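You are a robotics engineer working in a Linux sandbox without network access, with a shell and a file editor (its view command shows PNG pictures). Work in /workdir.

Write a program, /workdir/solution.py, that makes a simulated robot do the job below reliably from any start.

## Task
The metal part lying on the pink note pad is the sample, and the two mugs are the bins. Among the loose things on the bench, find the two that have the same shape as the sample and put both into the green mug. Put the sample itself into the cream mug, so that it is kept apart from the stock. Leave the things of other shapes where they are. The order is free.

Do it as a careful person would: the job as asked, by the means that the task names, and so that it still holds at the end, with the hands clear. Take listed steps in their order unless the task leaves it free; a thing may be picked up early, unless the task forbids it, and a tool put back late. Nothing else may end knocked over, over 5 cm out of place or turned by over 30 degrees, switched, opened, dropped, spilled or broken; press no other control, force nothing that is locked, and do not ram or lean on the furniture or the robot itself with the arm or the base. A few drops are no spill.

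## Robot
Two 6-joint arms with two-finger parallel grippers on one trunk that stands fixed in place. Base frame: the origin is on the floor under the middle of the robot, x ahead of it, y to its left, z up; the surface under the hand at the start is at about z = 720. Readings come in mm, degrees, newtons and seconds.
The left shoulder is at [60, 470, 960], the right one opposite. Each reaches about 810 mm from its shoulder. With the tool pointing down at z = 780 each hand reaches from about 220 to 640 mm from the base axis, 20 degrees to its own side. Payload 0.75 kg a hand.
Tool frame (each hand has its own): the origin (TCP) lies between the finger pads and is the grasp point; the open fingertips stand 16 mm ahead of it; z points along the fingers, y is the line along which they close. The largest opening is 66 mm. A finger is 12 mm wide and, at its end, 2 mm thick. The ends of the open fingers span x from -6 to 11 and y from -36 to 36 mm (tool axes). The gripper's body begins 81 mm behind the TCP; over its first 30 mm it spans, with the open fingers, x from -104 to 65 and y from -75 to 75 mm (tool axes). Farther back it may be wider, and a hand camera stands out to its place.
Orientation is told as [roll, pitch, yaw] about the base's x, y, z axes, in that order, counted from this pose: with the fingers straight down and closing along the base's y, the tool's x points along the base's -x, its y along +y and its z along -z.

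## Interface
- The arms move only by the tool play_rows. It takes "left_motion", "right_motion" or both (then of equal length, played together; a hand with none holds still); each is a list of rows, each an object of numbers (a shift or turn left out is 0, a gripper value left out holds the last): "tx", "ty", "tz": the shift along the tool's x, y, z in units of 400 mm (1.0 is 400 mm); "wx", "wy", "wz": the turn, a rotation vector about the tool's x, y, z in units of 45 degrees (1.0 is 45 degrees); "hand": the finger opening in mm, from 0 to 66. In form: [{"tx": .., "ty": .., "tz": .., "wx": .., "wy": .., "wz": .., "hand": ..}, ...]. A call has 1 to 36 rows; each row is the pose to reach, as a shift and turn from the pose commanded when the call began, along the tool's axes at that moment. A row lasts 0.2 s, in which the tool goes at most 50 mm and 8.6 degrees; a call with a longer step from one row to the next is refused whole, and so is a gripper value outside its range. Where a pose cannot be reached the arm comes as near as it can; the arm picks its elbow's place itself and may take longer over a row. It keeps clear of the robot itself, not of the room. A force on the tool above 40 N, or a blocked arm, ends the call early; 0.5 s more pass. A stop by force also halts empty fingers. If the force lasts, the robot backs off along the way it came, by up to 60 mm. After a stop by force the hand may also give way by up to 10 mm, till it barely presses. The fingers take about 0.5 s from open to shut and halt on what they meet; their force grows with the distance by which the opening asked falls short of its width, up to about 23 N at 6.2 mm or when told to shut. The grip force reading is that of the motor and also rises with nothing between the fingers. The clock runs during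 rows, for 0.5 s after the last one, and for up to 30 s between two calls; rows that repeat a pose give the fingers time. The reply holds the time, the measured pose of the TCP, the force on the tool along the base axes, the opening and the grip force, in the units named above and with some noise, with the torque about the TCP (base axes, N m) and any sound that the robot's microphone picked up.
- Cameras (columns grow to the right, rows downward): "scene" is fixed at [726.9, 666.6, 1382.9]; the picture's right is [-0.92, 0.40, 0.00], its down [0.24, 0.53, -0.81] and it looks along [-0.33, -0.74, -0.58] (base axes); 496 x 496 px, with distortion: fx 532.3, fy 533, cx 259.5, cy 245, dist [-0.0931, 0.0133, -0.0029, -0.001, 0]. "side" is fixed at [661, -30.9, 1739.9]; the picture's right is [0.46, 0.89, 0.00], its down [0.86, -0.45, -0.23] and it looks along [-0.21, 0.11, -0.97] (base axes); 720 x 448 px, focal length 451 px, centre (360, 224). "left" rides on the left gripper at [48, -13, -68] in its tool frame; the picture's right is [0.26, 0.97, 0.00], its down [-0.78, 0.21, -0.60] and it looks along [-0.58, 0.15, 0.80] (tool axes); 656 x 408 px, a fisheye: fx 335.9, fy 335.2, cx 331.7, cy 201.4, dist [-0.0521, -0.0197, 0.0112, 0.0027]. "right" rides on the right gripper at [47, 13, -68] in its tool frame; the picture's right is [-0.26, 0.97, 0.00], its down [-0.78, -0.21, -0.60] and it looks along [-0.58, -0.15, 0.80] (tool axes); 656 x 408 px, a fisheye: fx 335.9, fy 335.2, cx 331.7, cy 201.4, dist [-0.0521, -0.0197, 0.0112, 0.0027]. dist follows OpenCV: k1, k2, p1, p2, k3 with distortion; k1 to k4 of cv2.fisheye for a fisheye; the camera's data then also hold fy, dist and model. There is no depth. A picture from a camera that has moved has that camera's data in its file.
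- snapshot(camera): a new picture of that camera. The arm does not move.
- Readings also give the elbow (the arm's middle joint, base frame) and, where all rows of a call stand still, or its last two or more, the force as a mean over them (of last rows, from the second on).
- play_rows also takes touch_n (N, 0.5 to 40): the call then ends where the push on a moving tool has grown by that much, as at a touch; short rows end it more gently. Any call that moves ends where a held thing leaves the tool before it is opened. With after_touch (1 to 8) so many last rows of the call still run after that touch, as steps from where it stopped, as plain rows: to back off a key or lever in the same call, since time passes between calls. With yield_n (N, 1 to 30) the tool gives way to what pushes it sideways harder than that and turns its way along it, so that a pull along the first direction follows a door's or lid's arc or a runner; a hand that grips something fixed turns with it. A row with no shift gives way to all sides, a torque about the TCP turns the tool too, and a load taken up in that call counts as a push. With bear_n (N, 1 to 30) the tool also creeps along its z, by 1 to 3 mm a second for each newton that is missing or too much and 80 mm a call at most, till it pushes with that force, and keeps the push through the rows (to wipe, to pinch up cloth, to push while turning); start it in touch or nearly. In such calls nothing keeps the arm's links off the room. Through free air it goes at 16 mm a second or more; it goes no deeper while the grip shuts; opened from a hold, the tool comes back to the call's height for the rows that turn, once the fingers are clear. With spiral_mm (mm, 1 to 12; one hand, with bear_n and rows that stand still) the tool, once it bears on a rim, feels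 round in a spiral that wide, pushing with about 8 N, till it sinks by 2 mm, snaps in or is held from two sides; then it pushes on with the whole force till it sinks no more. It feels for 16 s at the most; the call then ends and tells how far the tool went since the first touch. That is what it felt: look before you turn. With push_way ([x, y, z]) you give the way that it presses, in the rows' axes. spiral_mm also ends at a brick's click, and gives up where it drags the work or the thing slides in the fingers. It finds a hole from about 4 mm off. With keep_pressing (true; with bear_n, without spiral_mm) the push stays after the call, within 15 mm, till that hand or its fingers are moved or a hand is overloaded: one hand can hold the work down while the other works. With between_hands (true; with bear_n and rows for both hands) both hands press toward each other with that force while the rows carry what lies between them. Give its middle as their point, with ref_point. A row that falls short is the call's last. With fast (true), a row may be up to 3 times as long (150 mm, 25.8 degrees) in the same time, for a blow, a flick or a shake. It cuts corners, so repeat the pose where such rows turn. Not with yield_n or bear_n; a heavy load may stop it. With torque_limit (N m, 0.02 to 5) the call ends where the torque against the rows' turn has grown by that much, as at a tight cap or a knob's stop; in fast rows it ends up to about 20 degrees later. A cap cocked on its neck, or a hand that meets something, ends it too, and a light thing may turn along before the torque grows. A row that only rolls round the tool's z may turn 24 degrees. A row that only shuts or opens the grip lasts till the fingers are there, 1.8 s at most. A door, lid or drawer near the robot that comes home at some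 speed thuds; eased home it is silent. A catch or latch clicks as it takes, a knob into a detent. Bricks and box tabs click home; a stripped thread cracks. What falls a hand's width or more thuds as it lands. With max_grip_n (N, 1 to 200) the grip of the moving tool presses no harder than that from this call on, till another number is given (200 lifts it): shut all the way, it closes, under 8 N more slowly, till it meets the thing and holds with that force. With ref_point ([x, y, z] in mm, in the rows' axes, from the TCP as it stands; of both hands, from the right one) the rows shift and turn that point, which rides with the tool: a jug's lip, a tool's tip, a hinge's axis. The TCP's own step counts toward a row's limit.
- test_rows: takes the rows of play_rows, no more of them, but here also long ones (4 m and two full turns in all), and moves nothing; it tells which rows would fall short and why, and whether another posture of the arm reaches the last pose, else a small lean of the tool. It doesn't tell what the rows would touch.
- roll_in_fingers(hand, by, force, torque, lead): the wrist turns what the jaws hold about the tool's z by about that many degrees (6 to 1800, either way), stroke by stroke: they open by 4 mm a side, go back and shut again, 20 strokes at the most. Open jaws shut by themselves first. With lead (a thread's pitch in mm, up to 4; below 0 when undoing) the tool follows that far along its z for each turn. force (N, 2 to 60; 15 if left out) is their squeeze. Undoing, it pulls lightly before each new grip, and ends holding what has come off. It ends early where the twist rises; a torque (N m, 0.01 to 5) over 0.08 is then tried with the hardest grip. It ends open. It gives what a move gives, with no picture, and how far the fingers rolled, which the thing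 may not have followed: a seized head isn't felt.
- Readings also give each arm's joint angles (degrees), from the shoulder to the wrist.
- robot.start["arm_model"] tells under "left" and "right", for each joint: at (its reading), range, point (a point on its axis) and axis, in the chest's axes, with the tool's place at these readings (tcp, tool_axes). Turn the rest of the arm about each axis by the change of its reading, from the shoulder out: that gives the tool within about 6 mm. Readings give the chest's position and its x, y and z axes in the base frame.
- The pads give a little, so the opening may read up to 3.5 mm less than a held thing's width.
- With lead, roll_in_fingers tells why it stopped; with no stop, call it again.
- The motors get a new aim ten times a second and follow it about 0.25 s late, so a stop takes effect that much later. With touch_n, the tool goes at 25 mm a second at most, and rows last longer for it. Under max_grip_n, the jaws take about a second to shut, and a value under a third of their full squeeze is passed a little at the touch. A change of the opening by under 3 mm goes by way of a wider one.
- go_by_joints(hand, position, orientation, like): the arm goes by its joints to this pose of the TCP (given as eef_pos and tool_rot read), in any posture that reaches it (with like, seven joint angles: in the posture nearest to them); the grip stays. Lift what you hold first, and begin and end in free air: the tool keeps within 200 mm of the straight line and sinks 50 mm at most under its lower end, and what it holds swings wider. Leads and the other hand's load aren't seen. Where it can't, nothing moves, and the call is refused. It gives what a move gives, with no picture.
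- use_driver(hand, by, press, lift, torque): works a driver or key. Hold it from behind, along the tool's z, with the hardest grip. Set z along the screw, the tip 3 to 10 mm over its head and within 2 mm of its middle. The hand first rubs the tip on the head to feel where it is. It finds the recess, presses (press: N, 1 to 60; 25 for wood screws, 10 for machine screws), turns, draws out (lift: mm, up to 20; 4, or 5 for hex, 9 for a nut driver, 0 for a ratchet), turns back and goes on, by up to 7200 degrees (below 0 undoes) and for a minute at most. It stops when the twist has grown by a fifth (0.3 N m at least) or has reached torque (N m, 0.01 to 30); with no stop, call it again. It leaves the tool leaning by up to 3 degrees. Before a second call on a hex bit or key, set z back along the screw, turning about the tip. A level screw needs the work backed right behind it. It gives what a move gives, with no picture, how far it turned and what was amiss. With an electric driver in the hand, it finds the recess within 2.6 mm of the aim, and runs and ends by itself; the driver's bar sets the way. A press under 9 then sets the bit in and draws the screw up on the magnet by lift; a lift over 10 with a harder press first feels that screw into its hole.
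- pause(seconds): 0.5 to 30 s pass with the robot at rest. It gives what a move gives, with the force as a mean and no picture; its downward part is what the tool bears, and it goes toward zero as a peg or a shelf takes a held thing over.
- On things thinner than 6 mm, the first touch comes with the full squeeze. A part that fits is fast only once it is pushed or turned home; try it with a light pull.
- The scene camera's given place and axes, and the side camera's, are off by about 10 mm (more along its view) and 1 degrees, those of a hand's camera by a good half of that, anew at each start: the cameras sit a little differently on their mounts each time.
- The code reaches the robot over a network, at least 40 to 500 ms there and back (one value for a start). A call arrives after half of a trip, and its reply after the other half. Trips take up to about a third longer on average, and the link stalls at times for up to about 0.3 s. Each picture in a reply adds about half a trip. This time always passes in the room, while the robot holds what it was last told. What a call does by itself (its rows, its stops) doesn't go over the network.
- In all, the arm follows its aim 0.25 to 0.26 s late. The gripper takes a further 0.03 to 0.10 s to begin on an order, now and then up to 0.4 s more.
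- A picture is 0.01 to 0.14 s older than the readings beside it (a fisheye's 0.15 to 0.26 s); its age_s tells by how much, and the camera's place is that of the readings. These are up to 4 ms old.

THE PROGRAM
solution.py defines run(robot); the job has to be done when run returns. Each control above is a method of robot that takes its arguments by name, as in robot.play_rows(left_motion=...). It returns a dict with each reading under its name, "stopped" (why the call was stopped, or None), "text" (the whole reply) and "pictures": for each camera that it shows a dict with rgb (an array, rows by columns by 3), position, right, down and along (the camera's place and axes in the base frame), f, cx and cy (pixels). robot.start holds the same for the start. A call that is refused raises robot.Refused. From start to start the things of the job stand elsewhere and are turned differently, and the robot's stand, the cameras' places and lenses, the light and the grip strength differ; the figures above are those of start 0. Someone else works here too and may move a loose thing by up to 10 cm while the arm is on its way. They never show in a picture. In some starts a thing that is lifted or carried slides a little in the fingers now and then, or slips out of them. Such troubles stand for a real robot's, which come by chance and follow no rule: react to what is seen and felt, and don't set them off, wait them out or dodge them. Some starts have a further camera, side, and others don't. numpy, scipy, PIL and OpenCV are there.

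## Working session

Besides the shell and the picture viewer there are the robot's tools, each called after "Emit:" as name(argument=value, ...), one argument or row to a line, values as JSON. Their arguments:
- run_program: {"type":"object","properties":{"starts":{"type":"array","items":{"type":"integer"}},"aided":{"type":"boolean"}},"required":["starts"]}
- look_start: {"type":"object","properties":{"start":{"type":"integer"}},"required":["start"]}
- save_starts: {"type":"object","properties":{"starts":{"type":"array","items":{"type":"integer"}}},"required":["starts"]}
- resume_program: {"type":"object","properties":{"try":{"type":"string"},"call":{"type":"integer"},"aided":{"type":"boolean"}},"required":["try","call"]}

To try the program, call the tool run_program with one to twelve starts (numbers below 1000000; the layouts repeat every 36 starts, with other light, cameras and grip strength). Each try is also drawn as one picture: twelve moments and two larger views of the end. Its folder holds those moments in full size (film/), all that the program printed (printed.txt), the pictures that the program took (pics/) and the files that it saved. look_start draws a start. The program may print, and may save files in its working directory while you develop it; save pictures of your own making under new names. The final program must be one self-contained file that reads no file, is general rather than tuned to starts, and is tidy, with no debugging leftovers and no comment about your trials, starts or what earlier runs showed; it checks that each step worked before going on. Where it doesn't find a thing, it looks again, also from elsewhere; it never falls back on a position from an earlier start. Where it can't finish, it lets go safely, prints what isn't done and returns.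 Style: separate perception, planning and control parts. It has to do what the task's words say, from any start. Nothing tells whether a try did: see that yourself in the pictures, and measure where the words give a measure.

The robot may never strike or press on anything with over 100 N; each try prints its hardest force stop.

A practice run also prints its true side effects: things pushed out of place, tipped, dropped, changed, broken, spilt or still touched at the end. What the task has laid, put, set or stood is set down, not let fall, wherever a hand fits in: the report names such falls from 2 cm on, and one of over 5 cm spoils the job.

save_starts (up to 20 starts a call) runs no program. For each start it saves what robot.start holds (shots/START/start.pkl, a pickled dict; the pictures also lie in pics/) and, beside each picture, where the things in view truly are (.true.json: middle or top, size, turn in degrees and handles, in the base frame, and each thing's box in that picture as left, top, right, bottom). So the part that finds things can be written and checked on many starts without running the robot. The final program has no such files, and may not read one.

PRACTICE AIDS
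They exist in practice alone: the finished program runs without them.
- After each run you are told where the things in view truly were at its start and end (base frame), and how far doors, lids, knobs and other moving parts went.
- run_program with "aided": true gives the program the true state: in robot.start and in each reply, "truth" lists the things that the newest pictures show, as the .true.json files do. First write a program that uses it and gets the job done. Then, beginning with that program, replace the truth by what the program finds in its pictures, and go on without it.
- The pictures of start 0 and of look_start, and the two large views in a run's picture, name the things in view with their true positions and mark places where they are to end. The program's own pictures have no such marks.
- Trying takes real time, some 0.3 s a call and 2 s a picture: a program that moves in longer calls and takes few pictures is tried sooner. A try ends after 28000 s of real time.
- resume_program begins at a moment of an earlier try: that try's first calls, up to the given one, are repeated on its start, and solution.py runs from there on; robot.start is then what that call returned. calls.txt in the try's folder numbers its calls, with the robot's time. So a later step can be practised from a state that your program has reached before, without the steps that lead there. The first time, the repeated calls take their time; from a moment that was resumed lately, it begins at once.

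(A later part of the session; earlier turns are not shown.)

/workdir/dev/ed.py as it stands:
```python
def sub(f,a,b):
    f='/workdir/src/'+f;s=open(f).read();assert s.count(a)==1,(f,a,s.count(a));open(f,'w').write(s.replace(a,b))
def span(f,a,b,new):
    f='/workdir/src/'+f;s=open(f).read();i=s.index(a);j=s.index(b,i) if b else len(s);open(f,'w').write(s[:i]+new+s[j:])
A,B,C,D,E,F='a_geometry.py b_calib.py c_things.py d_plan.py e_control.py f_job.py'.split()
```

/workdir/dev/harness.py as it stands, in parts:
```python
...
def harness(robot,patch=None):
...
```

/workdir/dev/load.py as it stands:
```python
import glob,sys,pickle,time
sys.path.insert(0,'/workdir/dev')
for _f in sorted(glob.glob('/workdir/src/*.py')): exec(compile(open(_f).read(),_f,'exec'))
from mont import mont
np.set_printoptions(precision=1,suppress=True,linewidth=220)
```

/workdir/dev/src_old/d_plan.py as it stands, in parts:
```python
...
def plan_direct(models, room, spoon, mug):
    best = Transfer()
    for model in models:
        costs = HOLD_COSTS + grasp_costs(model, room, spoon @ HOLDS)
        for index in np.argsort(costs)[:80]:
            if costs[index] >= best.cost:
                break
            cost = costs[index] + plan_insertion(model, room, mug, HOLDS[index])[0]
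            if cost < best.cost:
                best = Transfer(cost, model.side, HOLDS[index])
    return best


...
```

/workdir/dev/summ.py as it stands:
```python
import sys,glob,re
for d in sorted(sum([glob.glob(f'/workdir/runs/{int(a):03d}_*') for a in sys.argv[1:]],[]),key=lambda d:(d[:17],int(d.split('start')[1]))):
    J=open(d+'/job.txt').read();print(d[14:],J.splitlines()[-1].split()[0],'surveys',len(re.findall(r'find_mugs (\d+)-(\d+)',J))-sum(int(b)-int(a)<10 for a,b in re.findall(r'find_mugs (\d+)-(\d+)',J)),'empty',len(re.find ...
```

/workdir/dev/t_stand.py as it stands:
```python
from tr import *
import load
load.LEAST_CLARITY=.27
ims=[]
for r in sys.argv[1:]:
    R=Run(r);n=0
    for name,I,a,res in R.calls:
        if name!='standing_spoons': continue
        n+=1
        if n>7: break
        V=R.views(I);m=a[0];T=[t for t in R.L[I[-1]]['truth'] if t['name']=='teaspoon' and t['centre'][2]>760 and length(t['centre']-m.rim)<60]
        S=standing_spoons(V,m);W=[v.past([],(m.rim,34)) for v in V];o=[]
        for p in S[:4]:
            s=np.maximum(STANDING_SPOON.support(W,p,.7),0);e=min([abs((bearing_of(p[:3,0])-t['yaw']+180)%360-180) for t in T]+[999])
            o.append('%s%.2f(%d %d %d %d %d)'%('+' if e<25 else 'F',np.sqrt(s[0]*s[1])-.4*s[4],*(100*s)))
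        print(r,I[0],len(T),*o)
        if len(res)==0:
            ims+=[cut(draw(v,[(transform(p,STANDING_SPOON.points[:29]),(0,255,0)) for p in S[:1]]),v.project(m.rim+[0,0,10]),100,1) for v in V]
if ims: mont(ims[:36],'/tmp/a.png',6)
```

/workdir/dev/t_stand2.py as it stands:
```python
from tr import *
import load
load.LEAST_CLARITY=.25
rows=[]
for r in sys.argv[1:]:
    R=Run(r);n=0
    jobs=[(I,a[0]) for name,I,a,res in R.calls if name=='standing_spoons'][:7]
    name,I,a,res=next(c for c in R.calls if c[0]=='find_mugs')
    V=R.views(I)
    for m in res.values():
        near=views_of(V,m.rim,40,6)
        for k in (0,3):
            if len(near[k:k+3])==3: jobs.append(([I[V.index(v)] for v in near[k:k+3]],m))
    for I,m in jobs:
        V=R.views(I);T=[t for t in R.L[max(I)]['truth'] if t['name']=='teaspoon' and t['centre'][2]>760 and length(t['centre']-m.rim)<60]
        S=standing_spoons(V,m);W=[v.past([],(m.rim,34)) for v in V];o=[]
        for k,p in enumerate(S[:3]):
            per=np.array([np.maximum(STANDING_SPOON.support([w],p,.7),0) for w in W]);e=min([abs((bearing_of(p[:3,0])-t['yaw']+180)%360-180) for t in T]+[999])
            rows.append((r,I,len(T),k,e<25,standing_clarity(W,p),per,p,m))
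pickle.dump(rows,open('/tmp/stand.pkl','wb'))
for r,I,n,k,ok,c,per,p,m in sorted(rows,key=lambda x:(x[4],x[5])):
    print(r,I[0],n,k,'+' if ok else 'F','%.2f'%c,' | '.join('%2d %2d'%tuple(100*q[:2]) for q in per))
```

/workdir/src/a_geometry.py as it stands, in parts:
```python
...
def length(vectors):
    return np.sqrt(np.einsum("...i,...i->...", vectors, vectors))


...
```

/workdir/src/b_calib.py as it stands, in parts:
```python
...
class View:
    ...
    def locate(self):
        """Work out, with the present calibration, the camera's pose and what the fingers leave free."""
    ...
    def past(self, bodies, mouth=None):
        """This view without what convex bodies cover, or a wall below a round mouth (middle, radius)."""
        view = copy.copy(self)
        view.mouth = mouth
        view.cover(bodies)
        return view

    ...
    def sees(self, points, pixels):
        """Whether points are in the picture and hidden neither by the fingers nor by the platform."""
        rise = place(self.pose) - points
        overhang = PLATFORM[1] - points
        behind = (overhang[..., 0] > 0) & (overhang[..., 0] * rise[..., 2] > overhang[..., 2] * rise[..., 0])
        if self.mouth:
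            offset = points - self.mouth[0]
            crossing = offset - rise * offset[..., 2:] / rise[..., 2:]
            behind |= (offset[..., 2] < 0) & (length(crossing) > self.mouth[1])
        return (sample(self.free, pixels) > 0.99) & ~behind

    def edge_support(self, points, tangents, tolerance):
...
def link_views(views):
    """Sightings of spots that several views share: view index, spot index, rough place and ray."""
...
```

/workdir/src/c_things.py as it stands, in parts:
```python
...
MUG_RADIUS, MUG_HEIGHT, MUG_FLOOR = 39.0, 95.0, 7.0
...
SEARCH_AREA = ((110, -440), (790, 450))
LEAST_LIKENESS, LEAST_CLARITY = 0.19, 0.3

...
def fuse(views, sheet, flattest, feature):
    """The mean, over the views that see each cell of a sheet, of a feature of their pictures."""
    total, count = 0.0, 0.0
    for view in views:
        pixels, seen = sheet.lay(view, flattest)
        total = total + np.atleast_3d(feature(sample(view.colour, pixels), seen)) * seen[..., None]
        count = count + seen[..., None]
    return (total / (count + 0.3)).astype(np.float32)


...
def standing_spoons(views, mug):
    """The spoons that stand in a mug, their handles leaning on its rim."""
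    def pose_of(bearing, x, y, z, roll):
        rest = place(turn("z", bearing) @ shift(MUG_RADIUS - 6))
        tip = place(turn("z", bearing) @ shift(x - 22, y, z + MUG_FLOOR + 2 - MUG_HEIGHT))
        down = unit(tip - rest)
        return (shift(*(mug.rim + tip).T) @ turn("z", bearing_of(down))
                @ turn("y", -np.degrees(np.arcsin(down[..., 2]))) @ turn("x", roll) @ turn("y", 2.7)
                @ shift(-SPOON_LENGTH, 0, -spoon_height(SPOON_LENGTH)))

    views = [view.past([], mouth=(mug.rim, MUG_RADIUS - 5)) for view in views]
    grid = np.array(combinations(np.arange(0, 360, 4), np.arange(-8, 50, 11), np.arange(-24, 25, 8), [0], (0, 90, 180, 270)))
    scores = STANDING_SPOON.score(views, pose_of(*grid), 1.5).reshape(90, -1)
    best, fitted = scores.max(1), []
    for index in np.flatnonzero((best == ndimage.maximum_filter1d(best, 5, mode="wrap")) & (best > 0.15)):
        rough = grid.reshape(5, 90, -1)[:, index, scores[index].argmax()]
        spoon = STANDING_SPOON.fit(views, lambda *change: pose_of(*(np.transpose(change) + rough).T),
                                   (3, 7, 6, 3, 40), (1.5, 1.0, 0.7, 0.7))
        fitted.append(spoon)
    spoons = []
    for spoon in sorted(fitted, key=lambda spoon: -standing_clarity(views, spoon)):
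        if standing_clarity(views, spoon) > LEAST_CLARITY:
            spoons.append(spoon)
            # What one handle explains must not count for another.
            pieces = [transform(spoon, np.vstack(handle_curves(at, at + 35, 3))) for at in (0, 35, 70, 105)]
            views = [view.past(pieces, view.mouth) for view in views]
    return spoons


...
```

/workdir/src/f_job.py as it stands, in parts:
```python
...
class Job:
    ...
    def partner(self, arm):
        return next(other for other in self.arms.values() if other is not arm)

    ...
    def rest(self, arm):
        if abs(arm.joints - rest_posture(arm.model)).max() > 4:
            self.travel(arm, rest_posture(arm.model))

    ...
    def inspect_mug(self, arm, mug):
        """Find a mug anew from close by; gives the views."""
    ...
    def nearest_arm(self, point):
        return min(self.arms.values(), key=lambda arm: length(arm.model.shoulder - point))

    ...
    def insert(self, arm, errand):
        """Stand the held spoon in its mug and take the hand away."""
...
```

View /tmp/a.png

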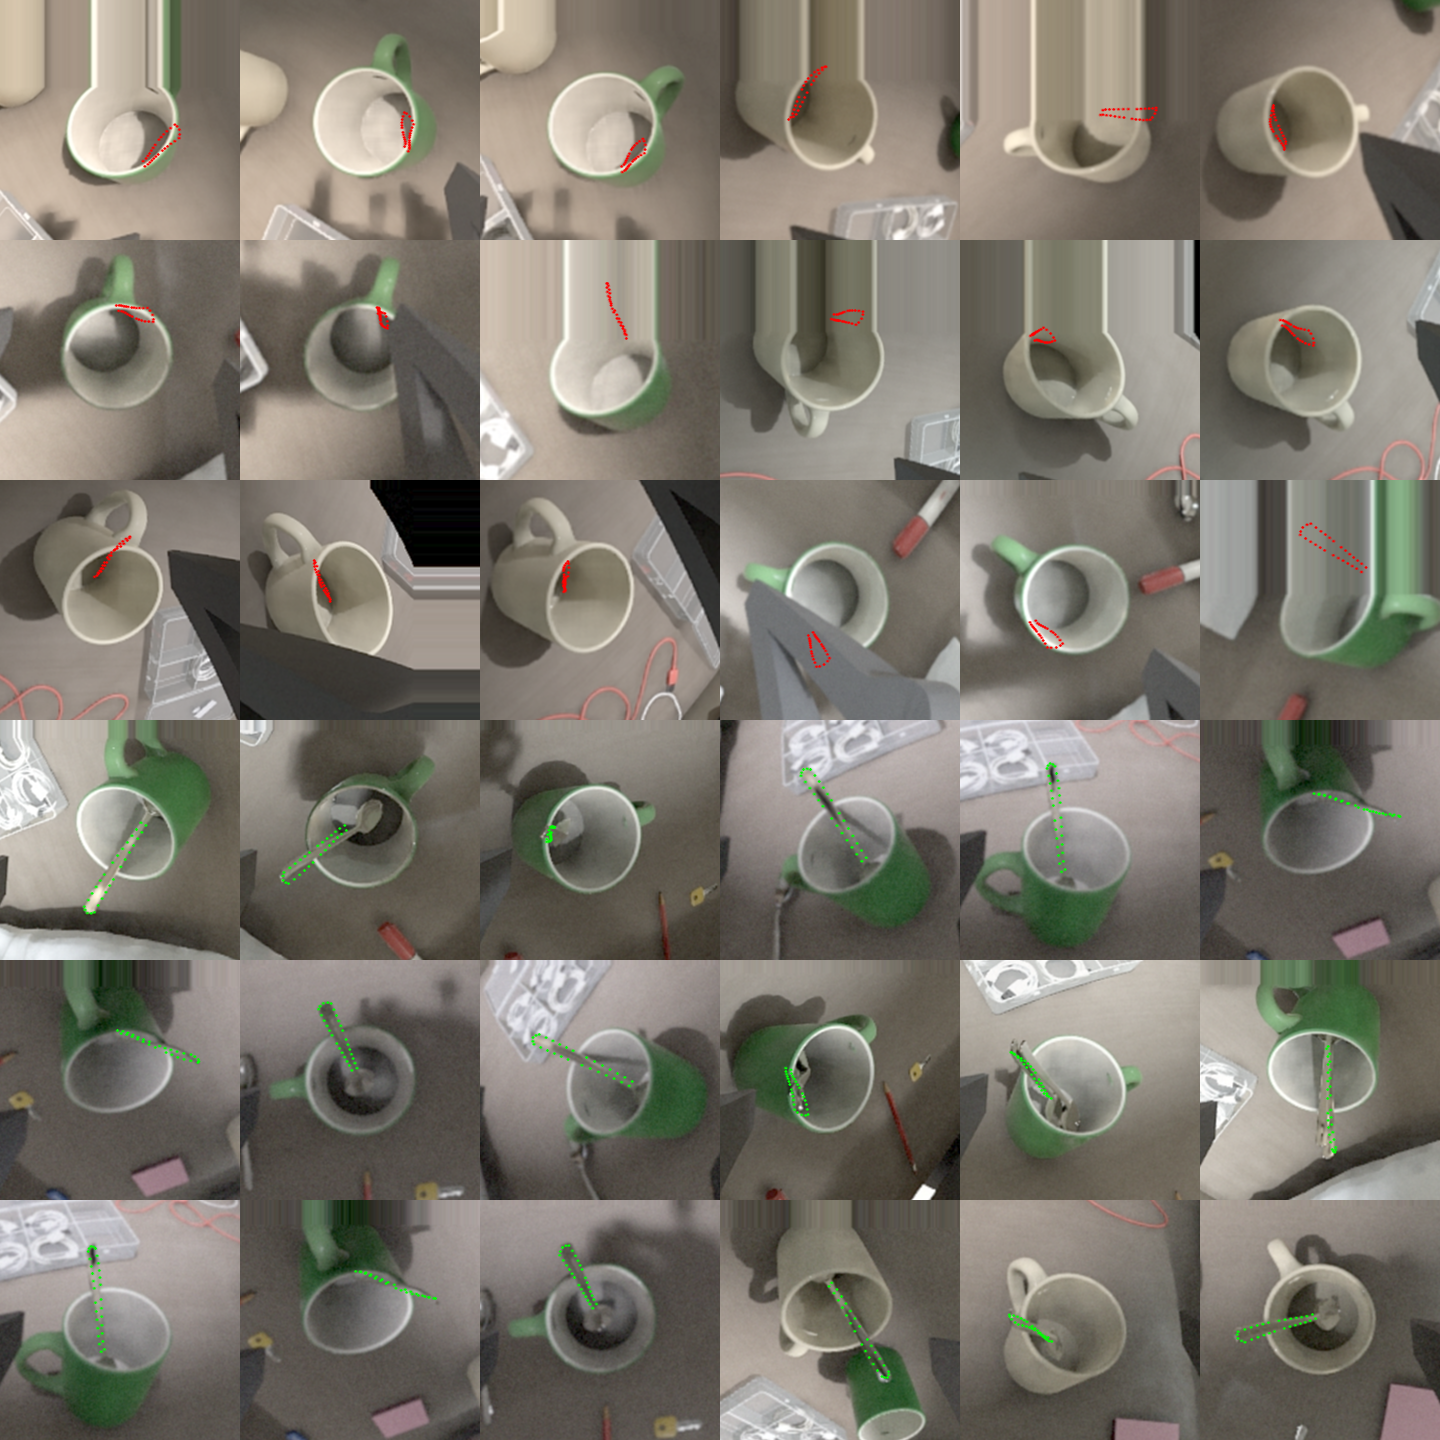

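```bash
cd /workdir/dev; python - <<'E'
from ed import *
sub(B,'''        if self.mouth:
            offset = points - self.mouth[0]
            crossing = offset - rise * offset[..., 2:] / rise[..., 2:]
            behind |= (offset[..., 2] < 0) & (length(crossing) > self.mouth[1])
''','''        if self.mouth:
            centre, inner, outer = self.mouth
            offset = points - centre
            crossing = length(offset - rise * offset[..., 2:] / rise[..., 2:])
            behind |= (crossing > inner) & ((offset[..., 2] < 0) | (crossing < outer))
''')
sub(B,'''or a wall below a round mouth (middle, radius)."""''','''or a cup's rim and wall (mouth: middle and two radii)."""''')
sub(C,"mouth=(mug.rim, MUG_RADIUS - 5))","mouth=(mug.rim, MUG_RADIUS - 7, MUG_RADIUS + 3))")
E
sed -i 's/(m.rim,34)/(m.rim,32,42)/' t_stand.py t_stand2.py harness.py
python t_stand2.py 14_3 14_5 14_7 14_8 14_18 14_19 14_24 14_27
```

```text
14_3 36 1 2 F 0.25 21  5 |  0 63 |  7  6
14_7 12 0 2 F 0.26 22 34 |  0  0 |  0 28
14_7 12 0 1 F 0.27 19 32 |  0  3 | 68 61
14_27 2 0 2 F 0.30  2 39 |  9 29 | 33 25
14_8 12 0 2 F 0.30 19 28 | 48 30 | 35 11
14_3 13 0 0 F 0.31 55 17 | 76 12 |  0 17
14_8 12 0 1 F 0.31  7  0 |  9 12 | 69 42
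14_27 2 0 1 F 0.31 30 55 | 17  0 | 31  1
14_5 7 0 0 F 0.32  0 34 | 23 15 | 53  6
14_7 3 0 0 F 0.32  0 21 | 77 80 |  9 11
14_5 12 0 2 F 0.32 57 69 | 13  3 |  1  2
14_27 12 0 1 F 0.32 33 29 |  0 77 | 25 29
14_24 27 1 1 F 0.33 11 71 |  0  0 | 24  0
14_19 2 0 1 F 0.35 22 20 | 67 71 |  0  6
14_8 4 0 1 F 0.35 63 12 |  0 28 |  0 14
14_5 27 1 1 F 0.35 43 18 | 44 28 |  4 40
14_19 12 0 2 F 0.36 57 38 |  0  0 |  0  6
14_3 4 0 0 F 0.36  0  5 |  3  0 | 62 80
14_7 2 0 1 F 0.37  0 27 | 72 12 | 72 15
14_19 2 0 0 F 0.37 57 63 |  6  0 |  0  0
14_3 36 1 1 F 0.37 65 17 | 63 55 | 12 13
14_5 12 0 1 F 0.38  0 37 | 56 67 |  2  0
14_24 36 1 1 F 0.38  8 21 |  1  0 | 44 88
14_7 12 0 0 F 0.38 59 71 |  9  0 | 53 62
14_24 4 0 0 F 0.39 41 45 | 38 69 |  0  0
14_5 16 0 0 F 0.39 63 80 |  2  0 |  0  0
14_8 4 0 0 F 0.39 26 51 |  2 29 | 51 60
14_5 12 0 0 F 0.40 63 56 | 36 37 |  0  0
14_18 4 0 0 F 0.41 30 35 | 29 63 | 58 20
14_19 12 0 1 F 0.43  0  0 | 76 78 |  5  0
14_18 13 0 1 F 0.43 49 63 | 45 65 |  0  1
14_18 13 0 0 F 0.44 44 62 | 45 71 |  3 38
14_19 12 0 0 F 0.45 37 24 |  0  0 | 66 48
14_8 12 0 0 F 0.48  0  0 | 39 62 | 45 54
14_27 12 0 0 F 0.48 23 11 | 65 69 |  0 35
14_24 45 2 1 F 0.53 60 83 | 24  0 | 17 76
14_7 2 0 0 F 0.54  0  3 | 84 47 | 70 56
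14_27 2 0 0 F 0.54  0  0 | 37 52 | 74 81
14_24 12 0 0 F 0.57 19 44 | 44 74 | 57 70
14_5 27 1 0 F 0.72 71 90 | 75 89 |  0  0
14_7 38 1 1 + 0.36  0  0 | 69 67 | 43  0
14_5 64 1 0 + 0.36 50 33 | 53 22 | 23  0
14_7 47 2 2 + 0.36 43  0 |  0  0 |  0 66
14_5 39 1 0 + 0.39 50 11 | 11  0 | 44 73
14_5 36 1 0 + 0.41 17  4 | 69 37 | 46 36
14_3 48 2 2 + 0.42 26  4 | 33 10 | 33 64
14_18 41 1 1 + 0.42  0 14 | 61 13 | 27 73
14_8 45 2 0 + 0.43 16  0 | 45 54 | 34 48
14_5 67 1 0 + 0.43 44 67 | 42 36 | 47 25
14_8 33 1 0 + 0.45 57 79 | 16 28 |  0  1
14_5 76 2 1 + 0.45 14  0 | 49 54 | 51 39
14_18 53 2 1 + 0.45 45 70 |  2  0 | 39 47
14_27 36 1 0 + 0.46 63 31 | 52 49 | 22  0
14_5 76 2 0 + 0.48 51 37 | 68 53 | 29 12
14_19 66 2 1 + 0.48 13 30 | 27 67 | 70 69
14_3 36 1 0 + 0.48 58 42 | 82 45 | 26 16
14_3 24 1 0 + 0.50 71 80 |  0 19 | 29 30
14_27 53 2 1 + 0.51 59 61 | 54 63 | 26 48
14_3 48 2 1 + 0.52 78 78 | 40 36 | 28 43
14_27 53 2 0 + 0.52 81 39 | 69 55 | 55 46
14_19 66 2 0 + 0.53  0  0 | 73 57 | 26 35
14_24 27 1 0 + 0.54 19 64 | 68 79 | 49 60
14_24 45 2 0 + 0.55 48 73 | 65 43 | 56  8
14_19 48 1 0 + 0.56 61 50 | 34 43 | 55 66
14_18 53 2 0 + 0.57 19 26 | 67 83 | 54 81
14_7 38 1 0 + 0.57 68 74 | 81 27 | 48 45
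14_7 47 2 1 + 0.59 39 44 | 68 51 | 79 55
14_8 36 1 0 + 0.60 21 46 | 71 91 | 61 52
14_3 27 1 0 + 0.60 31 64 | 75 73 |  7  0
14_24 36 1 0 + 0.61 43 62 | 56  0 | 90 59
14_18 41 1 0 + 0.61 67 64 | 84 67 | 36 82
14_27 24 1 0 + 0.65 69 86 | 72 84 | 23 25
14_3 48 2 0 + 0.65 69 47 |  4  0 | 83 66
14_19 30 1 0 + 0.66 78 70 | 72 71 | 27 36
14_7 24 1 0 + 0.66 58 84 | 75 53 | 66 56
14_18 24 1 0 + 0.67 69 70 | 77 76 | 50 57
14_8 24 1 0 + 0.68 68 81 | 69 79 | 36 26
14_7 47 2 0 + 0.69  0  0 | 69 71 | 90 47
```

```bash
cd /workdir/dev; python - <<'E'
from ed import *
sub(B,'''        if self.mouth:
            centre, inner, outer = self.mouth
            offset = points - centre
            crossing = length(offset - rise * offset[..., 2:] / rise[..., 2:])
            behind |= (crossing > inner) & ((offset[..., 2] < 0) | (crossing < outer))
''','''        if self.mouth:
            offset = points - self.mouth[0]
            crossing = offset - rise * offset[..., 2:] / rise[..., 2:]
            behind |= (offset[..., 2] < 0) & (length(crossing) > self.mouth[1])
''')
sub(B,'''or a cup's rim and wall (mouth: middle and two radii)."""''','''or a wall below a round mouth (middle, radius)."""''')
sub(C,"mouth=(mug.rim, MUG_RADIUS - 7, MUG_RADIUS + 3))","mouth=(mug.rim, MUG_RADIUS - 5))")
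sub(C,"LEAST_CLARITY = 0.19, 0.3","LEAST_CLARITY = 0.19, 0.36")
sub(B,'''    for view in views:
        view.locate()
    sightings = link_views(views)''','''    for model in models:
        model.errors[:] = 0
    for view in views:
        view.locate()
    sightings = link_views(views)''')
E
sed -i 's/(m.rim,32,42)/(m.rim,34)/' t_stand.py t_stand2.py harness.py
cat > /workdir/solution.py <<'E'
import sys; sys.path.insert(0,'/workdir/dev')
from harness import harness
import load
def patch(robot,say):
    g=load.Job.prepare
    def f(s):
        g(s)
        for m in s.mugs.values():
            a=s.nearest_arm(m.rim);s.rest(s.partner(a));V=s.inspect_mug(a,m);load.standing_spoons(V,m);m.looked_from.clear()
    load.Job.prepare=f
def run(robot): harness(robot,patch)
E
```

```text
(no output)
```

Emit:
run_program(
  starts=[10,11,12,13,14,17,20,21],
  aided=true,
)

```text
start 10: the program ran to its end; ended at 371 s after 220 calls; force stops 0; side effects: none; picture: runs/015_start10/film.png
truly, at the start (base frame, mm): teaspoon middle [386.0, 231.0, 727.0], turned 19.0 degrees; mug middle [567.0, 275.0, 767.0], turned 160.0 degrees; teaspoon middle [305.0, -12.0, 727.0], turned -49.0 degrees; teaspoon middle [495.0, -170.0, 736.0], turned -90.0 degrees; mug middle [606.0, -48.0, 767.0], turned 23.0 degrees; usb stick middle [345.0, -120.0, 724.0], turned -90.0 degrees; room key middle [415.0, 70.0, 721.0], turned -90.0 degrees; sticky notes middle [495.0, -170.0, 725.0], turned -90.0 degrees; pencil middle [360.0, 150.0, 724.0], turned -5.0 degrees; right bench drawer middle [444.0, -199.0, 593.0], slid to 0.0 (shut 0.0, open 360.0); marker pen middle [400.0, 340.0, 729.0], turned -10.0 degrees
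truly, at the end (base frame, mm): teaspoon middle [584.0, 248.0, 790.0], turned 92.0 degrees; mug middle [567.0, 275.0, 767.0], turned 160.0 degrees; teaspoon middle [579.0, 252.0, 789.0], turned 83.0 degrees; teaspoon middle [604.0, -39.0, 791.0], turned -138.0 degrees; mug middle [606.0, -48.0, 767.0], turned 23.0 degrees; marker pen middle [400.0, 340.0, 729.0], turned -10.0 degrees
truly, parts that move: right bench drawer slides from 0 (shut) to 360 (open) mm: 0 at the start, 0 to 0 on the way, 0 at the end; left bench drawer slides from 0 (shut) to 360 (open) mm: 0 at the start, 0 to 0 on the way, 0 at the end

start 11: the program ran to its end; ended at 415 s after 269 calls; force stops 0; side effects: none; picture: runs/015_start11/film.png
truly, at the start (base frame, mm): teaspoon middle [306.0, 217.0, 727.0], turned -14.0 degrees; mug middle [492.0, 165.0, 767.0], turned -24.0 degrees; teaspoon middle [273.0, -34.0, 727.0], turned 111.0 degrees; teaspoon middle [445.0, -220.0, 736.0], turned -90.0 degrees; mug middle [539.0, -101.0, 767.0], turned -74.0 degrees; usb stick middle [295.0, -170.0, 724.0], turned -90.0 degrees; room key middle [365.0, 20.0, 721.0], turned -90.0 degrees; pencil middle [310.0, 100.0, 724.0], turned -5.0 degrees; sticky notes middle [445.0, -220.0, 725.0], turned -90.0 degrees; marker pen middle [350.0, 290.0, 729.0], turned -10.0 degrees
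truly, at the end (base frame, mm): teaspoon middle [466.0, 158.0, 788.0], turned 57.0 degrees; mug middle [492.0, 165.0, 767.0], turned -24.0 degrees; teaspoon middle [469.0, 151.0, 791.0], turned 70.0 degrees; teaspoon middle [532.0, -62.0, 791.0], turned -81.0 degrees; mug middle [539.0, -101.0, 767.0], turned -74.0 degrees; marker pen middle [350.0, 290.0, 729.0], turned -10.0 degrees
truly, parts that move: left bench drawer slides from 0 (shut) to 360 (open) mm: 0 at the start, 0 to 0 on the way, 0 at the end; right bench drawer slides from 0 (shut) to 360 (open) mm: 0 at the start, 0 to 0 on the way, 0 at the end
100 the right arm stopped: stopped in row 6 (right hand): the held thing left the tool
170 the left fingers stand 0.0 mm apart, which is no spoon's handle.

start 12: the program ran to its end; ended at 370 s after 257 calls; force stops 0; side effects: none; picture: runs/015_start12/film.png
truly, at the start (base frame, mm): teaspoon middle [266.0, 79.0, 727.0], turned -150.0 degrees; mug middle [492.0, 62.0, 767.0], turned 37.0 degrees; teaspoon middle [347.0, -165.0, 727.0], turned -167.0 degrees; teaspoon middle [445.0, -320.0, 736.0], turned -90.0 degrees; mug middle [519.0, -101.0, 767.0], turned -42.0 degrees; pencil middle [310.0, 0.0, 724.0], turned -5.0 degrees; marker pen middle [350.0, 190.0, 729.0], turned -10.0 degrees; sticky notes middle [445.0, -320.0, 725.0], turned -90.0 degrees; room key middle [365.0, -80.0, 721.0], turned -90.0 degrees; usb stick middle [295.0, -270.0, 724.0], turned -90.0 degrees; front left coiled white cable wide plug middle [656.0, 89.0, 735.0], turned 36.0 degrees; coiled ivory cable small plug middle [668.0, 4.0, 732.0], turned -163.0 degrees; front left coiled white cable middle [676.0, 88.0, 727.0]; front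 left coiled white cable small plug middle [680.0, 111.0, 734.0], turned 56.0 degrees; coiled ivory cable middle [687.0, 26.0, 727.0]; coiled ivory cable wide plug middle [708.0, 21.0, 735.0], turned -150.0 degrees
truly, at the end (base frame, mm): teaspoon middle [499.0, 57.0, 791.0], turned -163.0 degrees; mug middle [492.0, 62.0, 767.0], turned 37.0 degrees; teaspoon middle [475.0, 71.0, 788.0], turned -105.0 degrees; teaspoon middle [502.0, -69.0, 790.0], turned -82.0 degrees; mug middle [519.0, -101.0, 767.0], turned -42.0 degrees; sticky notes middle [451.0, -320.0, 725.0], turned -91.0 degrees; usb stick middle [295.0, -270.0, 724.0], turned -90.0 degrees; marker pen middle [350.0, 190.0, 729.0], turned -10.0 degrees
truly, parts that move: left bench drawer slides from 0 (shut) to 360 (open) mm: 0 at the start, 0 to 0 on the way, 0 at the end; right bench drawer slides from 0 (shut) to 360 (open) mm: 0 at the start, 0 to 0 on the way, 0 at the end
199 the right arm stopped: stopped (right hand): the held thing left the tool

start 13: the program ran to its end; ended at 924 s after 686 calls; force stops 0; side effects: none; picture: runs/015_start13/film.png
truly, at the start (base frame, mm): teaspoon middle [274.0, 243.0, 727.0], turned 36.0 degrees; mug middle [533.0, 295.0, 767.0], turned 24.0 degrees; teaspoon middle [297.0, -56.0, 727.0], turned -3.0 degrees; teaspoon middle [445.0, -170.0, 736.0], turned -90.0 degrees; mug middle [637.0, -105.0, 767.0], turned 50.0 degrees; usb stick middle [295.0, -120.0, 724.0], turned -90.0 degrees; sticky notes middle [445.0, -170.0, 725.0], turned -90.0 degrees; room key middle [365.0, 70.0, 721.0], turned -90.0 degrees; pencil middle [310.0, 150.0, 724.0], turned -5.0 degrees; marker pen middle [350.0, 340.0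, 729.0], turned -10.0 degrees
truly, at the end (base frame, mm): teaspoon middle [515.0, 273.0, 789.0], turned 80.0 degrees; mug middle [533.0, 295.0, 767.0], turned 24.0 degrees; teaspoon middle [514.0, 267.0, 790.0], turned 80.0 degrees; teaspoon middle [636.0, -104.0, 789.0], turned -129.0 degrees; mug middle [637.0, -105.0, 767.0], turned 50.0 degrees; marker pen middle [350.0, 340.0, 729.0], turned -10.0 degrees
truly, parts that move: left bench drawer slides from 0 (shut) to 360 (open) mm: 0 at the start, 0 to 0 on the way, 0 at the end; right bench drawer slides from 0 (shut) to 360 (open) mm: 0 at the start, 0 to 0 on the way, 0 at the end; right lamp switch turns from -7 (shut) to 7 (open) degrees: 7 at the start, 7 to 7 on the way, 7 at the end; left lamp switch turns from -7 (shut) to 7 (open) degrees: -7 at the start, -7 to -7 on the way, -7 at the end

start 14: the program ran to its end; ended at 464 s after 308 calls; force stops 0; side effects: none; picture: runs/015_start14/film.png
truly, at the start (base frame, mm): teaspoon middle [333.0, 209.0, 727.0], turned -96.0 degrees; mug middle [629.0, 221.0, 767.0], turned 172.0 degrees; teaspoon middle [471.0, -36.0, 727.0], turned -14.0 degrees; teaspoon middle [545.0, -220.0, 736.0], turned -90.0 degrees; mug middle [624.0, 23.0, 767.0], turned -18.0 degrees; pencil middle [410.0, 100.0, 724.0], turned -5.0 degrees; usb stick middle [395.0, -170.0, 724.0], turned -90.0 degrees; room key middle [465.0, 20.0, 721.0], turned -90.0 degrees; marker pen middle [450.0, 290.0, 729.0], turned -10.0 degrees; sticky notes middle [545.0, -220.0, 725.0], turned -90.0 degrees
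truly, at the end (base frame, mm): teaspoon middle [668.0, 217.0, 790.0], turned 146.0 degrees; mug middle [629.0, 221.0, 767.0], turned 172.0 degrees; teaspoon middle [663.0, 203.0, 791.0], turned 134.0 degrees; teaspoon middle [624.0, 42.0, 791.0], turned -138.0 degrees; mug middle [624.0, 23.0, 767.0], turned -18.0 degrees; marker pen middle [450.0, 290.0, 729.0], turned -10.0 degrees
truly, parts that move: left bench drawer slides from 0 (shut) to 360 (open) mm: 0 at the start, 0 to 0 on the way, 0 at the end; right bench drawer slides from 0 (shut) to 360 (open) mm: 0 at the start, 0 to 0 on the way, 0 at the end
141 the first matching spoon is no longer under the hand.
172 the left arm stopped: stopped (left hand): the held thing left the tool

start 17: the program ran to its end; ended at 469 s after 325 calls; force stops 0; side effects: none; picture: runs/015_start17/film.png
truly, at the start (base frame, mm): teaspoon middle [323.0, 164.0, 727.0], turned 164.0 degrees; mug middle [489.0, 137.0, 767.0], turned -86.0 degrees; teaspoon middle [316.0, -97.0, 727.0], turned -75.0 degrees; teaspoon middle [395.0, -220.0, 736.0], turned -90.0 degrees; mug middle [592.0, -85.0, 767.0], turned 158.0 degrees; pencil middle [260.0, 100.0, 724.0], turned -5.0 degrees; room key middle [315.0, 20.0, 721.0], turned -90.0 degrees; usb stick middle [245.0, -170.0, 724.0], turned -90.0 degrees; marker pen middle [300.0, 290.0, 729.0], turned -10.0 degrees; sticky notes middle [395.0, -220.0, 725.0], turned -90.0 degrees
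truly, at the end (base frame, mm): teaspoon middle [510.0, 158.0, 791.0], turned -169.0 degrees; mug middle [489.0, 137.0, 767.0], turned -86.0 degrees; teaspoon middle [494.0, 165.0, 785.0], turned -154.0 degrees; teaspoon middle [613.0, -72.0, 790.0], turned -103.0 degrees; mug middle [592.0, -85.0, 767.0], turned 158.0 degrees; marker pen middle [300.0, 290.0, 729.0], turned -10.0 degrees; sticky notes middle [403.0, -218.0, 725.0], turned -91.0 degrees
truly, parts that move: right lamp switch turns from -7 (shut) to 7 (open) degrees: 7 at the start, 7 to 7 on the way, 7 at the end; left lamp switch turns from -7 (shut) to 7 (open) degrees: -7 at the start, -7 to -7 on the way, -7 at the end; fan speed dial turns from 0 (shut) to 240 (open) degrees: 0 at the start, 0 to 0 on the way, 0 at the end
101 the right fingers stand 0.0 mm apart, which is no spoon's handle.
124 the right arm stopped: stopped (right hand): the held thing left the tool
189 the first matching spoon is no longer under the hand.
220 the left arm stopped: stopped (left hand): the held thing left the tool

start 20: the program ran to its end; ended at 461 s after 316 calls; force stops 0; side effects: none; picture: runs/015_start20/film.png
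truly, at the start (base frame, mm): teaspoon middle [367.0, 190.0, 727.0], turned 157.0 degrees; mug middle [548.0, 81.0, 767.0], turned -127.0 degrees; teaspoon middle [268.0, -29.0, 727.0], turned 71.0 degrees; teaspoon middle [445.0, -220.0, 736.0], turned -90.0 degrees; mug middle [607.0, -137.0, 767.0], turned -122.0 degrees; marker pen middle [350.0, 290.0, 729.0], turned -10.0 degrees; pencil middle [310.0, 100.0, 724.0], turned -5.0 degrees; usb stick middle [295.0, -170.0, 724.0], turned -90.0 degrees; room key middle [365.0, 20.0, 721.0], turned -90.0 degrees; sticky notes middle [445.0, -220.0, 725.0], turned -90.0 degrees; front left coiled white cable wide plug middle [656.0, 189.0, 735.0], turned 36.0 degrees; coiled ivory cable small plug middle [668.0, 104.0, 732.0], turned -163.0 degrees; front left coiled white cable small plug middle [680.0, 211.0, 734.0], turned 56.0 degrees; front left coiled white cable middle [676.0, 188.0, 727.0]; coiled ivory cable middle [687.0, 126.0, 727.0]; coiled ivory cable wide plug middle [708.0, 121.0, 735.0], turned -150.0 degrees
truly, at the end (base frame, mm): teaspoon middle [579.0, 107.0, 791.0], turned -179.0 degrees; mug middle [548.0, 81.0, 767.0], turned -127.0 degrees; teaspoon middle [566.0, 74.0, 791.0], turned 108.0 degrees; teaspoon middle [641.0, -126.0, 792.0], turned 171.0 degrees; mug middle [607.0, -137.0, 767.0], turned -122.0 degrees; marker pen middle [350.0, 290.0, 729.0], turned -10.0 degrees; sticky notes middle [446.0, -218.0, 725.0], turned -89.0 degrees
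truly, parts that move: left bench drawer slides from 0 (shut) to 360 (open) mm: 0 at the start, 0 to 0 on the way, 0 at the end; right bench drawer slides from 0 (shut) to 360 (open) mm: 0 at the start, 0 to 0 on the way, 0 at the end; right lamp switch turns from -7 (shut) to 7 (open) degrees: 7 at the start, 7 to 7 on the way, 7 at the end
124 the cream mug cannot be reached with this hold.
259 the spoon cannot be made out in the fingers.

start 21: the program ran to its end; ended at 393 s after 252 calls; force stops 0; side effects: none; picture: runs/015_start21/film.png
truly, at the start (base frame, mm): teaspoon middle [232.0, 235.0, 727.0], turned 19.0 degrees; mug middle [466.0, 227.0, 767.0], turned 112.0 degrees; teaspoon middle [368.0, -6.0, 727.0], turned -86.0 degrees; teaspoon middle [395.0, -170.0, 736.0], turned -90.0 degrees; mug middle [473.0, -2.0, 767.0], turned 78.0 degrees; pencil middle [260.0, 150.0, 724.0], turned -5.0 degrees; marker pen middle [300.0, 340.0, 729.0], turned -10.0 degrees; room key middle [315.0, 70.0, 721.0], turned -90.0 degrees; sticky notes middle [395.0, -170.0, 725.0], turned -90.0 degrees; usb stick middle [245.0, -120.0, 724.0], turned -90.0 degrees; front left coiled white cable wide plug middle [606.0, 239.0, 735.0], turned 36.0 degrees; coiled ivory cable small plug middle [618.0, 154.0, 732.0], turned -163.0 degrees; front left coiled white cable small plug middle [630.0, 261.0, 734.0], turned 56.0 degrees; front left coiled white cable middle [626.0, 238.0, 727.0]; coiled ivory cable middle [637.0, 176.0, 727.0]; coiled ivory cable wide plug middle [658.0, 171.0, 735.0], turned -150.0 degrees
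truly, at the end (base frame, mm): teaspoon middle [487.0, 221.0, 788.0], turned -130.0 degrees; mug middle [466.0, 227.0, 767.0], turned 112.0 degrees; teaspoon middle [481.0, 231.0, 792.0], turned -102.0 degrees; teaspoon middle [466.0, -1.0, 790.0], turned -83.0 degrees; mug middle [473.0, -2.0, 767.0], turned 78.0 degrees; marker pen middle [300.0, 340.0, 729.0], turned -10.0 degrees; right white pillow middle [630.0, -606.0, 794.0]
truly, parts that move: right lamp switch turns from -7 (shut) to 7 (open) degrees: 7 at the start, 7 to 7 on the way, 7 at the end; left lamp switch turns from -7 (shut) to 7 (open) degrees: -7 at the start, -7 to -7 on the way, -7 at the end
```

```bash
cd /workdir/dev; python summ.py 15; grep -v bundle ../runs/015_start13/job.txt | cut -c1-200 | head -60; echo; grep -v bundle ../runs/015_start20/job.txt | cut -c1-200 | sed -n 8,80p
```

```text
015_start10 220 surveys 1 empty 0 mugmoved 0 stand [0, 0, 1, 1, 1] done 3
015_start11 269 surveys 1 empty 0 mugmoved 0 stand [0, 0, 1, 1, 1] done 3
015_start12 257 surveys 1 empty 0 mugmoved 0 stand [0, 0, 1, 1, 2] done 3
015_start13 686 surveys 6 empty 8 mugmoved 1 stand [1, 0, 1, 1, 1, 1, 1, 1, 1] done 3
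015_start14 308 surveys 1 empty 0 mugmoved 0 stand [0, 0, 1, 1, 2] done 3
015_start17 325 surveys 1 empty 1 mugmoved 0 stand [0, 0, 1, 1, 2] done 3
015_start20 316 surveys 1 empty 0 mugmoved 0 stand [0, 0, 1, 1, 2] done 3
015_start21 252 surveys 1 empty 0 mugmoved 0 stand [0, 0, 1, 1, 2] done 3
  0 __init__ None
 59 find_mugs 0-17 [('cream', array([ 621., -116.,  816.]), 54), ('green', array([512., 292., 813.]), 24)]
 59 find_spoons 0-17 ['(295 -55 728 y-3 p0)0.49', '(270 245 725 y38 p-1)0.47', '(442 -167 738 y-89 p2)0.39']
 70 find_mugs 18-20 [('cream', array([ 621., -116.,  815.]), 60)]
 70 standing_spoons 18-20 ['(612 -118 781 y84 p-49 OVER)[ 32.  45. -39.  -5.  -1.]']
 82 find_mugs 21-23 [('green', array([512., 293., 813.]), 24)]
 82 standing_spoons 21-23 []
 82 plan the sample 2.2 r d47 z0.0 t10 r-0 
 90 find_spoons 24-25 ['(441 -168 736 y-89 p1)0.44']
 95 spoon_below 26-26 ('(441 -167 736 y-90 p1)', array([56.,  7., 18., -0.,  1.]))
 99 land (array([0.4, 0.3, 0.1]), 729.4, [-13.6, -12.1, 8.9])
103 bring_over 3.7 bend 1 tip [ -4. -10.  12.] pitch 66
109 mug_has_moved 28-28 ('cream', False, array([ 5., -2.,  0.]), 0.77)
109 measure_hold 27-28 (6.6, 'd45 z0.7 t9 r7 ', ('d46 z7.3 t6 r-7 ', array([73., 44., 17., 84., 22.])))
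110 bring_over 2.5 bend 1 tip [-5. -9. 12.] pitch 69
113 mug_has_moved 29-29 ('cream', False, array([ 5., -1.,  0.]), 0.77)
115 release [-11.1, -4.5, 4.8]
129 find_mugs 30-32 [('cream', array([ 622., -116.,  815.]), 51)]
129 find_spoons 30-32 []
129 standing_spoons 30-32 ['(631 -103 789 y-127 p-50 OVER)[ 58.  80.  46. -14.   2.]']
129 plan the first matching spoon 5.4 l d47 z0.0 t5 r-0 F
138 find_spoons 33-34 ['(293 -54 731 y-3 p-0)0.46']
142 spoon_below 35-35 ('(294 -55 731 y-3 p-0)', array([78., 42.,  0.,  0., -1.]))
146 land (array([-0.7, -0.8, -0.6]), 723.0, [5.4, -11.2, 10.9])
151 bring_over 4.4 bend 1 tip [ 2. 10. 18.] pitch 70
156 mug_has_moved 37-37 ('green', False, array([-0., -1., -0.]), 0.69)
156 measure_hold 36-37 (6.6, 'd46 z-0.8 t5 r5 F', ('d46 z2.9 t7 r1 F', array([66., 65., 73., 41., -9.])))
157 bring_over 3.0 bend 1 tip [ 2. 10. 12.] pitch 68
160 mug_has_moved 38-38 ('green', False, array([-2., -2., -0.]), 0.61)
162 release [-8.5, 0.3, 9.3]
175 find_mugs 39-41 [('green', array([513., 292., 813.]), 24)]
175 find_spoons 39-41 ['(271 245 726 y37 p0)0.49', '(557 273 724 y56 p-12 OVER)0.26']
175 plan the first matching spoon NONE
181 find_spoons 42-43 []
187 find_spoons 44-45 []
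246 find_mugs 46-63 [('cream', array([ 621., -117.,  817.]), 51), ('green', array([512., 292., 812.]), 24)]
246 find_spoons 46-63 ['(271 246 730 y36 p-1)0.50']
258 find_mugs 64-66 [('green', array([513., 293., 813.]), 24)]
258 find_spoons 64-66 ['(281 250 736 y38 p1)0.47', '(451 133 727 y-114 p-4 OVER)0.22']
258 plan the first matching spoon 5.2 l d47 z0.0 t-5 r-0 
264 find_spoons 67-68 []
270 find_spoons 69-70 []
328 find_mugs 71-88 [('cream', array([ 622., -117.,  817.]), 51), ('green', array([513., 292., 813.]), 81)]
328 find_spoons 71-88 ['(269 245 724 y37 p1)0.52']
342 find_mugs 89-91 [('green', array([513., 292., 812.]), 24)]
342 find_spoons 89-91 ['(273 244 728 y36 p2)0.65']
342 standing_spoons 89-91 ['(505 278 782 y95 p-53 OVER)[49. 81.  6.  1. -7.]']
342 plan the second matching spoon 6.5 l d47 z0.0 t0 r-0 F
348 find_spoons 92-93 ['(270 245 726 y37 p0)0.50']
352 spoon_below 94-94 ('(270 245 726 y37 p0)', array([80., 49.,  0.,  0.,  5.]))
356 land (array([ 0.1, -1.3, -0.5]), 719.5, [-8.9, 6.8, 11.2])
361 bring_over 4.5 bend 1 tip [ 4. 20. 18.] pitch 70
367 mug_has_moved 96-96 ('green', False, array([-2., -1., -0.]), 0.71)
367 measure_hold 95-96 (6.6, 'd47 z1.1 t-1 r-0 F', ('d48 z3.5 t-1 r4 F', array([59., 37., 60., 44.,  1.])))
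368 bring_over 3.8 bend 1 tip [ 2. 21. 18.] pitch 70
371 mug_has_moved 97-97 ('green', False, array([-1., -1., -0.]), 0.69)
373 release [-16.7, -2.0, 10.5]
388 find_mugs 98-100 [('green', array([514., 293., 813.]), 24)]
388 find_spoons 98-100 ['(559 275 729 y58 p-18 OVER)0.23']
388 plan the second matching spoon NONE

 81 plan the sample 2.2 r d47 z0.0 t10 r-0 
 89 find_spoons 24-25 ['(444 -223 735 y-90 p2)0.49']
 94 spoon_below 26-26 ('(444 -221 735 y-90 p2)', array([55., 11., 24.,  0.,  6.]))
 98 land (array([0.8, 0.7, 1.8]), 729.4, [-9.7, -8.7, 9.1])
103 bring_over 3.7 bend 1 tip [ -4. -10.  12.] pitch 67
109 mug_has_moved 28-28 ('cream', False, array([ 2., -1.,  0.]), 0.77)
109 measure_hold 27-28 (7.0, 'd45 z3.1 t8 r-1 ', ('d56 z4.7 t32 r-16 ', array([48., 26., 28., 37., 11.])))
112 bring_over 1.9 bend 1 tip [-0. -0. 12.] pitch 58
117 mug_has_moved 30-30 ('cream', False, array([ 1., -1.,  0.]), 0.7)
117 measure_hold 29-30 (7.0, 'd56 z4.7 t32 r-16 ', ('d69 z20.2 t72 r-46 ', array([51., 35., 12., 67., 24.])))
119 bring_over 5.9 bend 1 tip [ 4.  2. 18.] pitch 25
124 mug_has_moved 32-32 ('cream', False, array([-1.,  1., -0.]), 0.66)
124 measure_hold 31-32 (7.0, 'd69 z20.2 t72 r-46 ', ('d91 z20.0 t72 r-47 ', array([13., 87., 19., -4., 69.])))
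124 PRINT Setback: the cream mug cannot be reached with this hold.
130 land (array([ 0.5,  1.8, -0.3]), 729.5, [-12.2, -10.0, 8.5])
131 release [-14.0, -11.6, 7.0]
133 plan the sample 3.9 r d47 z0.0 t15 r-0 F
139 find_spoons 33-34 ['(451 -135 724 y82 p-3 OVER)0.48']
139 plan the sample 6.0 r d40 z0.0 t15 r-0 F
139 plan the sample 6.0 r d40 z0.0 t15 r-0 F
147 find_spoons 35-36 ['(450 -135 726 y87 p-2 OVER)0.52']
151 spoon_below 37-37 ('(450 -136 726 y86 p-2 OVER)', array([70., 41., 20.,  0.,  0.]))
155 land (array([-0.2, -0.8,  1.4]), 721.4, [-16.4, -11.2, 10.3])
159 bring_over 2.7 bend 1 tip [-7.  0.  5.] pitch 58
166 mug_has_moved 39-39 ('cream', False, array([-0., -6.,  0.]), 0.81)
166 measure_hold 38-39 (6.2, 'd41 z12.6 t17 r-173 F', ('d45 z13.9 t20 r-179 F', array([56., 31., 42., 66., -3.])))
167 bring_over 1.5 bend 1 tip [-3.  0.  6.] pitch 62
170 mug_has_moved 40-40 ('cream', False, array([-0., -4.,  0.]), 0.68)
172 release [-13.4, -11.6, 5.0]
186 find_mugs 41-43 [('cream', array([ 616., -127.,  814.]), 240)]
186 find_spoons 41-43 []
186 standing_spoons 41-43 ['(640 -131 788 y169 p-67 OVER)[61. 69. -0. -3. -8.]']
186 plan the first matching spoon 6.8 l d47 z0.0 t-5 r-0 
194 find_spoons 44-45 ['(269 -31 727 y71 p0)0.54']
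199 spoon_below 46-46 ('(270 -30 727 y70 p0)', array([54.,  4., 46.,  0.,  4.]))
203 land (array([ 1.3, -1.7, -1. ]), 719.3, [-0.4, -0.6, 7.2])
207 bring_over 6.4 bend 1 tip [-5. 13. 18.] pitch 75
213 mug_has_moved 48-48 ('green', False, array([-1., -3., -0.]), 0.65)
213 measure_hold 47-48 (6.2, 'd46 z-1.0 t-6 r5 ', ('d46 z1.1 t-5 r-3 ', array([65., 54., 66., 85., -4.])))
214 bring_over 4.6 bend 1 tip [-2. 14. 18.] pitch 74
217 mug_has_moved 49-49 ('green', False, array([-2., -2.,  0.]), 0.71)
219 release [-1.6, 0.7, 0.2]
234 find_mugs 50-52 [('green', array([561.,  90., 815.]), 234)]
234 find_spoons 50-52 []
234 standing_spoons 50-52 ['(567 72 789 y97 p-55 OVER)[61. 62. 55.  1.  3.]']
234 plan the second matching spoon 2.0 l d47 z0.0 t10 r-0 
240 find_spoons 53-54 ['(369 187 727 y156 p0)0.55']
245 spoon_below 55-55 ('(369 187 727 y156 p0)', array([61., 27., -3., -0.,  8.]))
249 land (array([-0.5,  0.2, -0.6]), 719.5, [-7.1, 5.0, 12.6])
253 bring_over 3.1 bend 1 tip [-7.  6. 12.] pitch 72
259 mug_has_moved 57-57 ('green', False, array([ 2., -2., -0.]), 0.74)
259 measure_hold 56-57 (6.2, 'd46 z-0.3 t10 r5 ', None)
259 PRINT Setback: the spoon cannot be made out in the fingers.
266 land (array([ 1.7, -0.9,  4.5]), 724.2, [-7.1, 8.4, 10.1])
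267 release [-4.3, 3.5, -0.1]
269 plan the second matching spoon 4.1 l d40 z0.0 t5 r-0 
275 find_spoons 58-59 ['(374 184 727 y156 p1)0.48']
280 spoon_below 60-60 ('(375 184 727 y156 p1)', array([53.,  4., 12., -1.,  9.]))
284 land (array([-0.8,  0.3, -0.8]), 719.3, [-15.4, 11.7, 12.9])
288 bring_over 3.3 bend 1 tip [-7.  6. 12.] pitch 78
294 mug_has_moved 62-62 ('green', False, array([ 1., -1.,  0.]), 0.84)
294 measure_hold 61-62 (6.2, 'd38 z-0.1 t4 r3 ', ('d38 z0.6 t9 r1 ', array([ 37.,  40.,  23.,  89., -47.])))
295 bring_over 1.6 bend 1 tip [-7.  6. 12.] pitch 73
298 mug_has_moved 63-63 ('green', False, array([ 0., -2.,  0.]), 0.76)
300 release [0.2, 1.8, 3.1]
315 find_mugs 64-66 [('green', array([560.,  90., 815.]), 9)]
315 find_spoons 64-66 []
315 standing_spoons 64-66 ['(566 73 789 y112 p-54 OVER)[62. 58.  5. -0.  4.]', '(593 100 798 y-154 p-85 OVER)[44. 54. 36. -3.  5.]']
316 PRINT Done: the sample into the cream mug.
316 PRINT Done: the first matching spoon into the green mug.
316 PRINT Done: the second matching spoon into the green mug.
```

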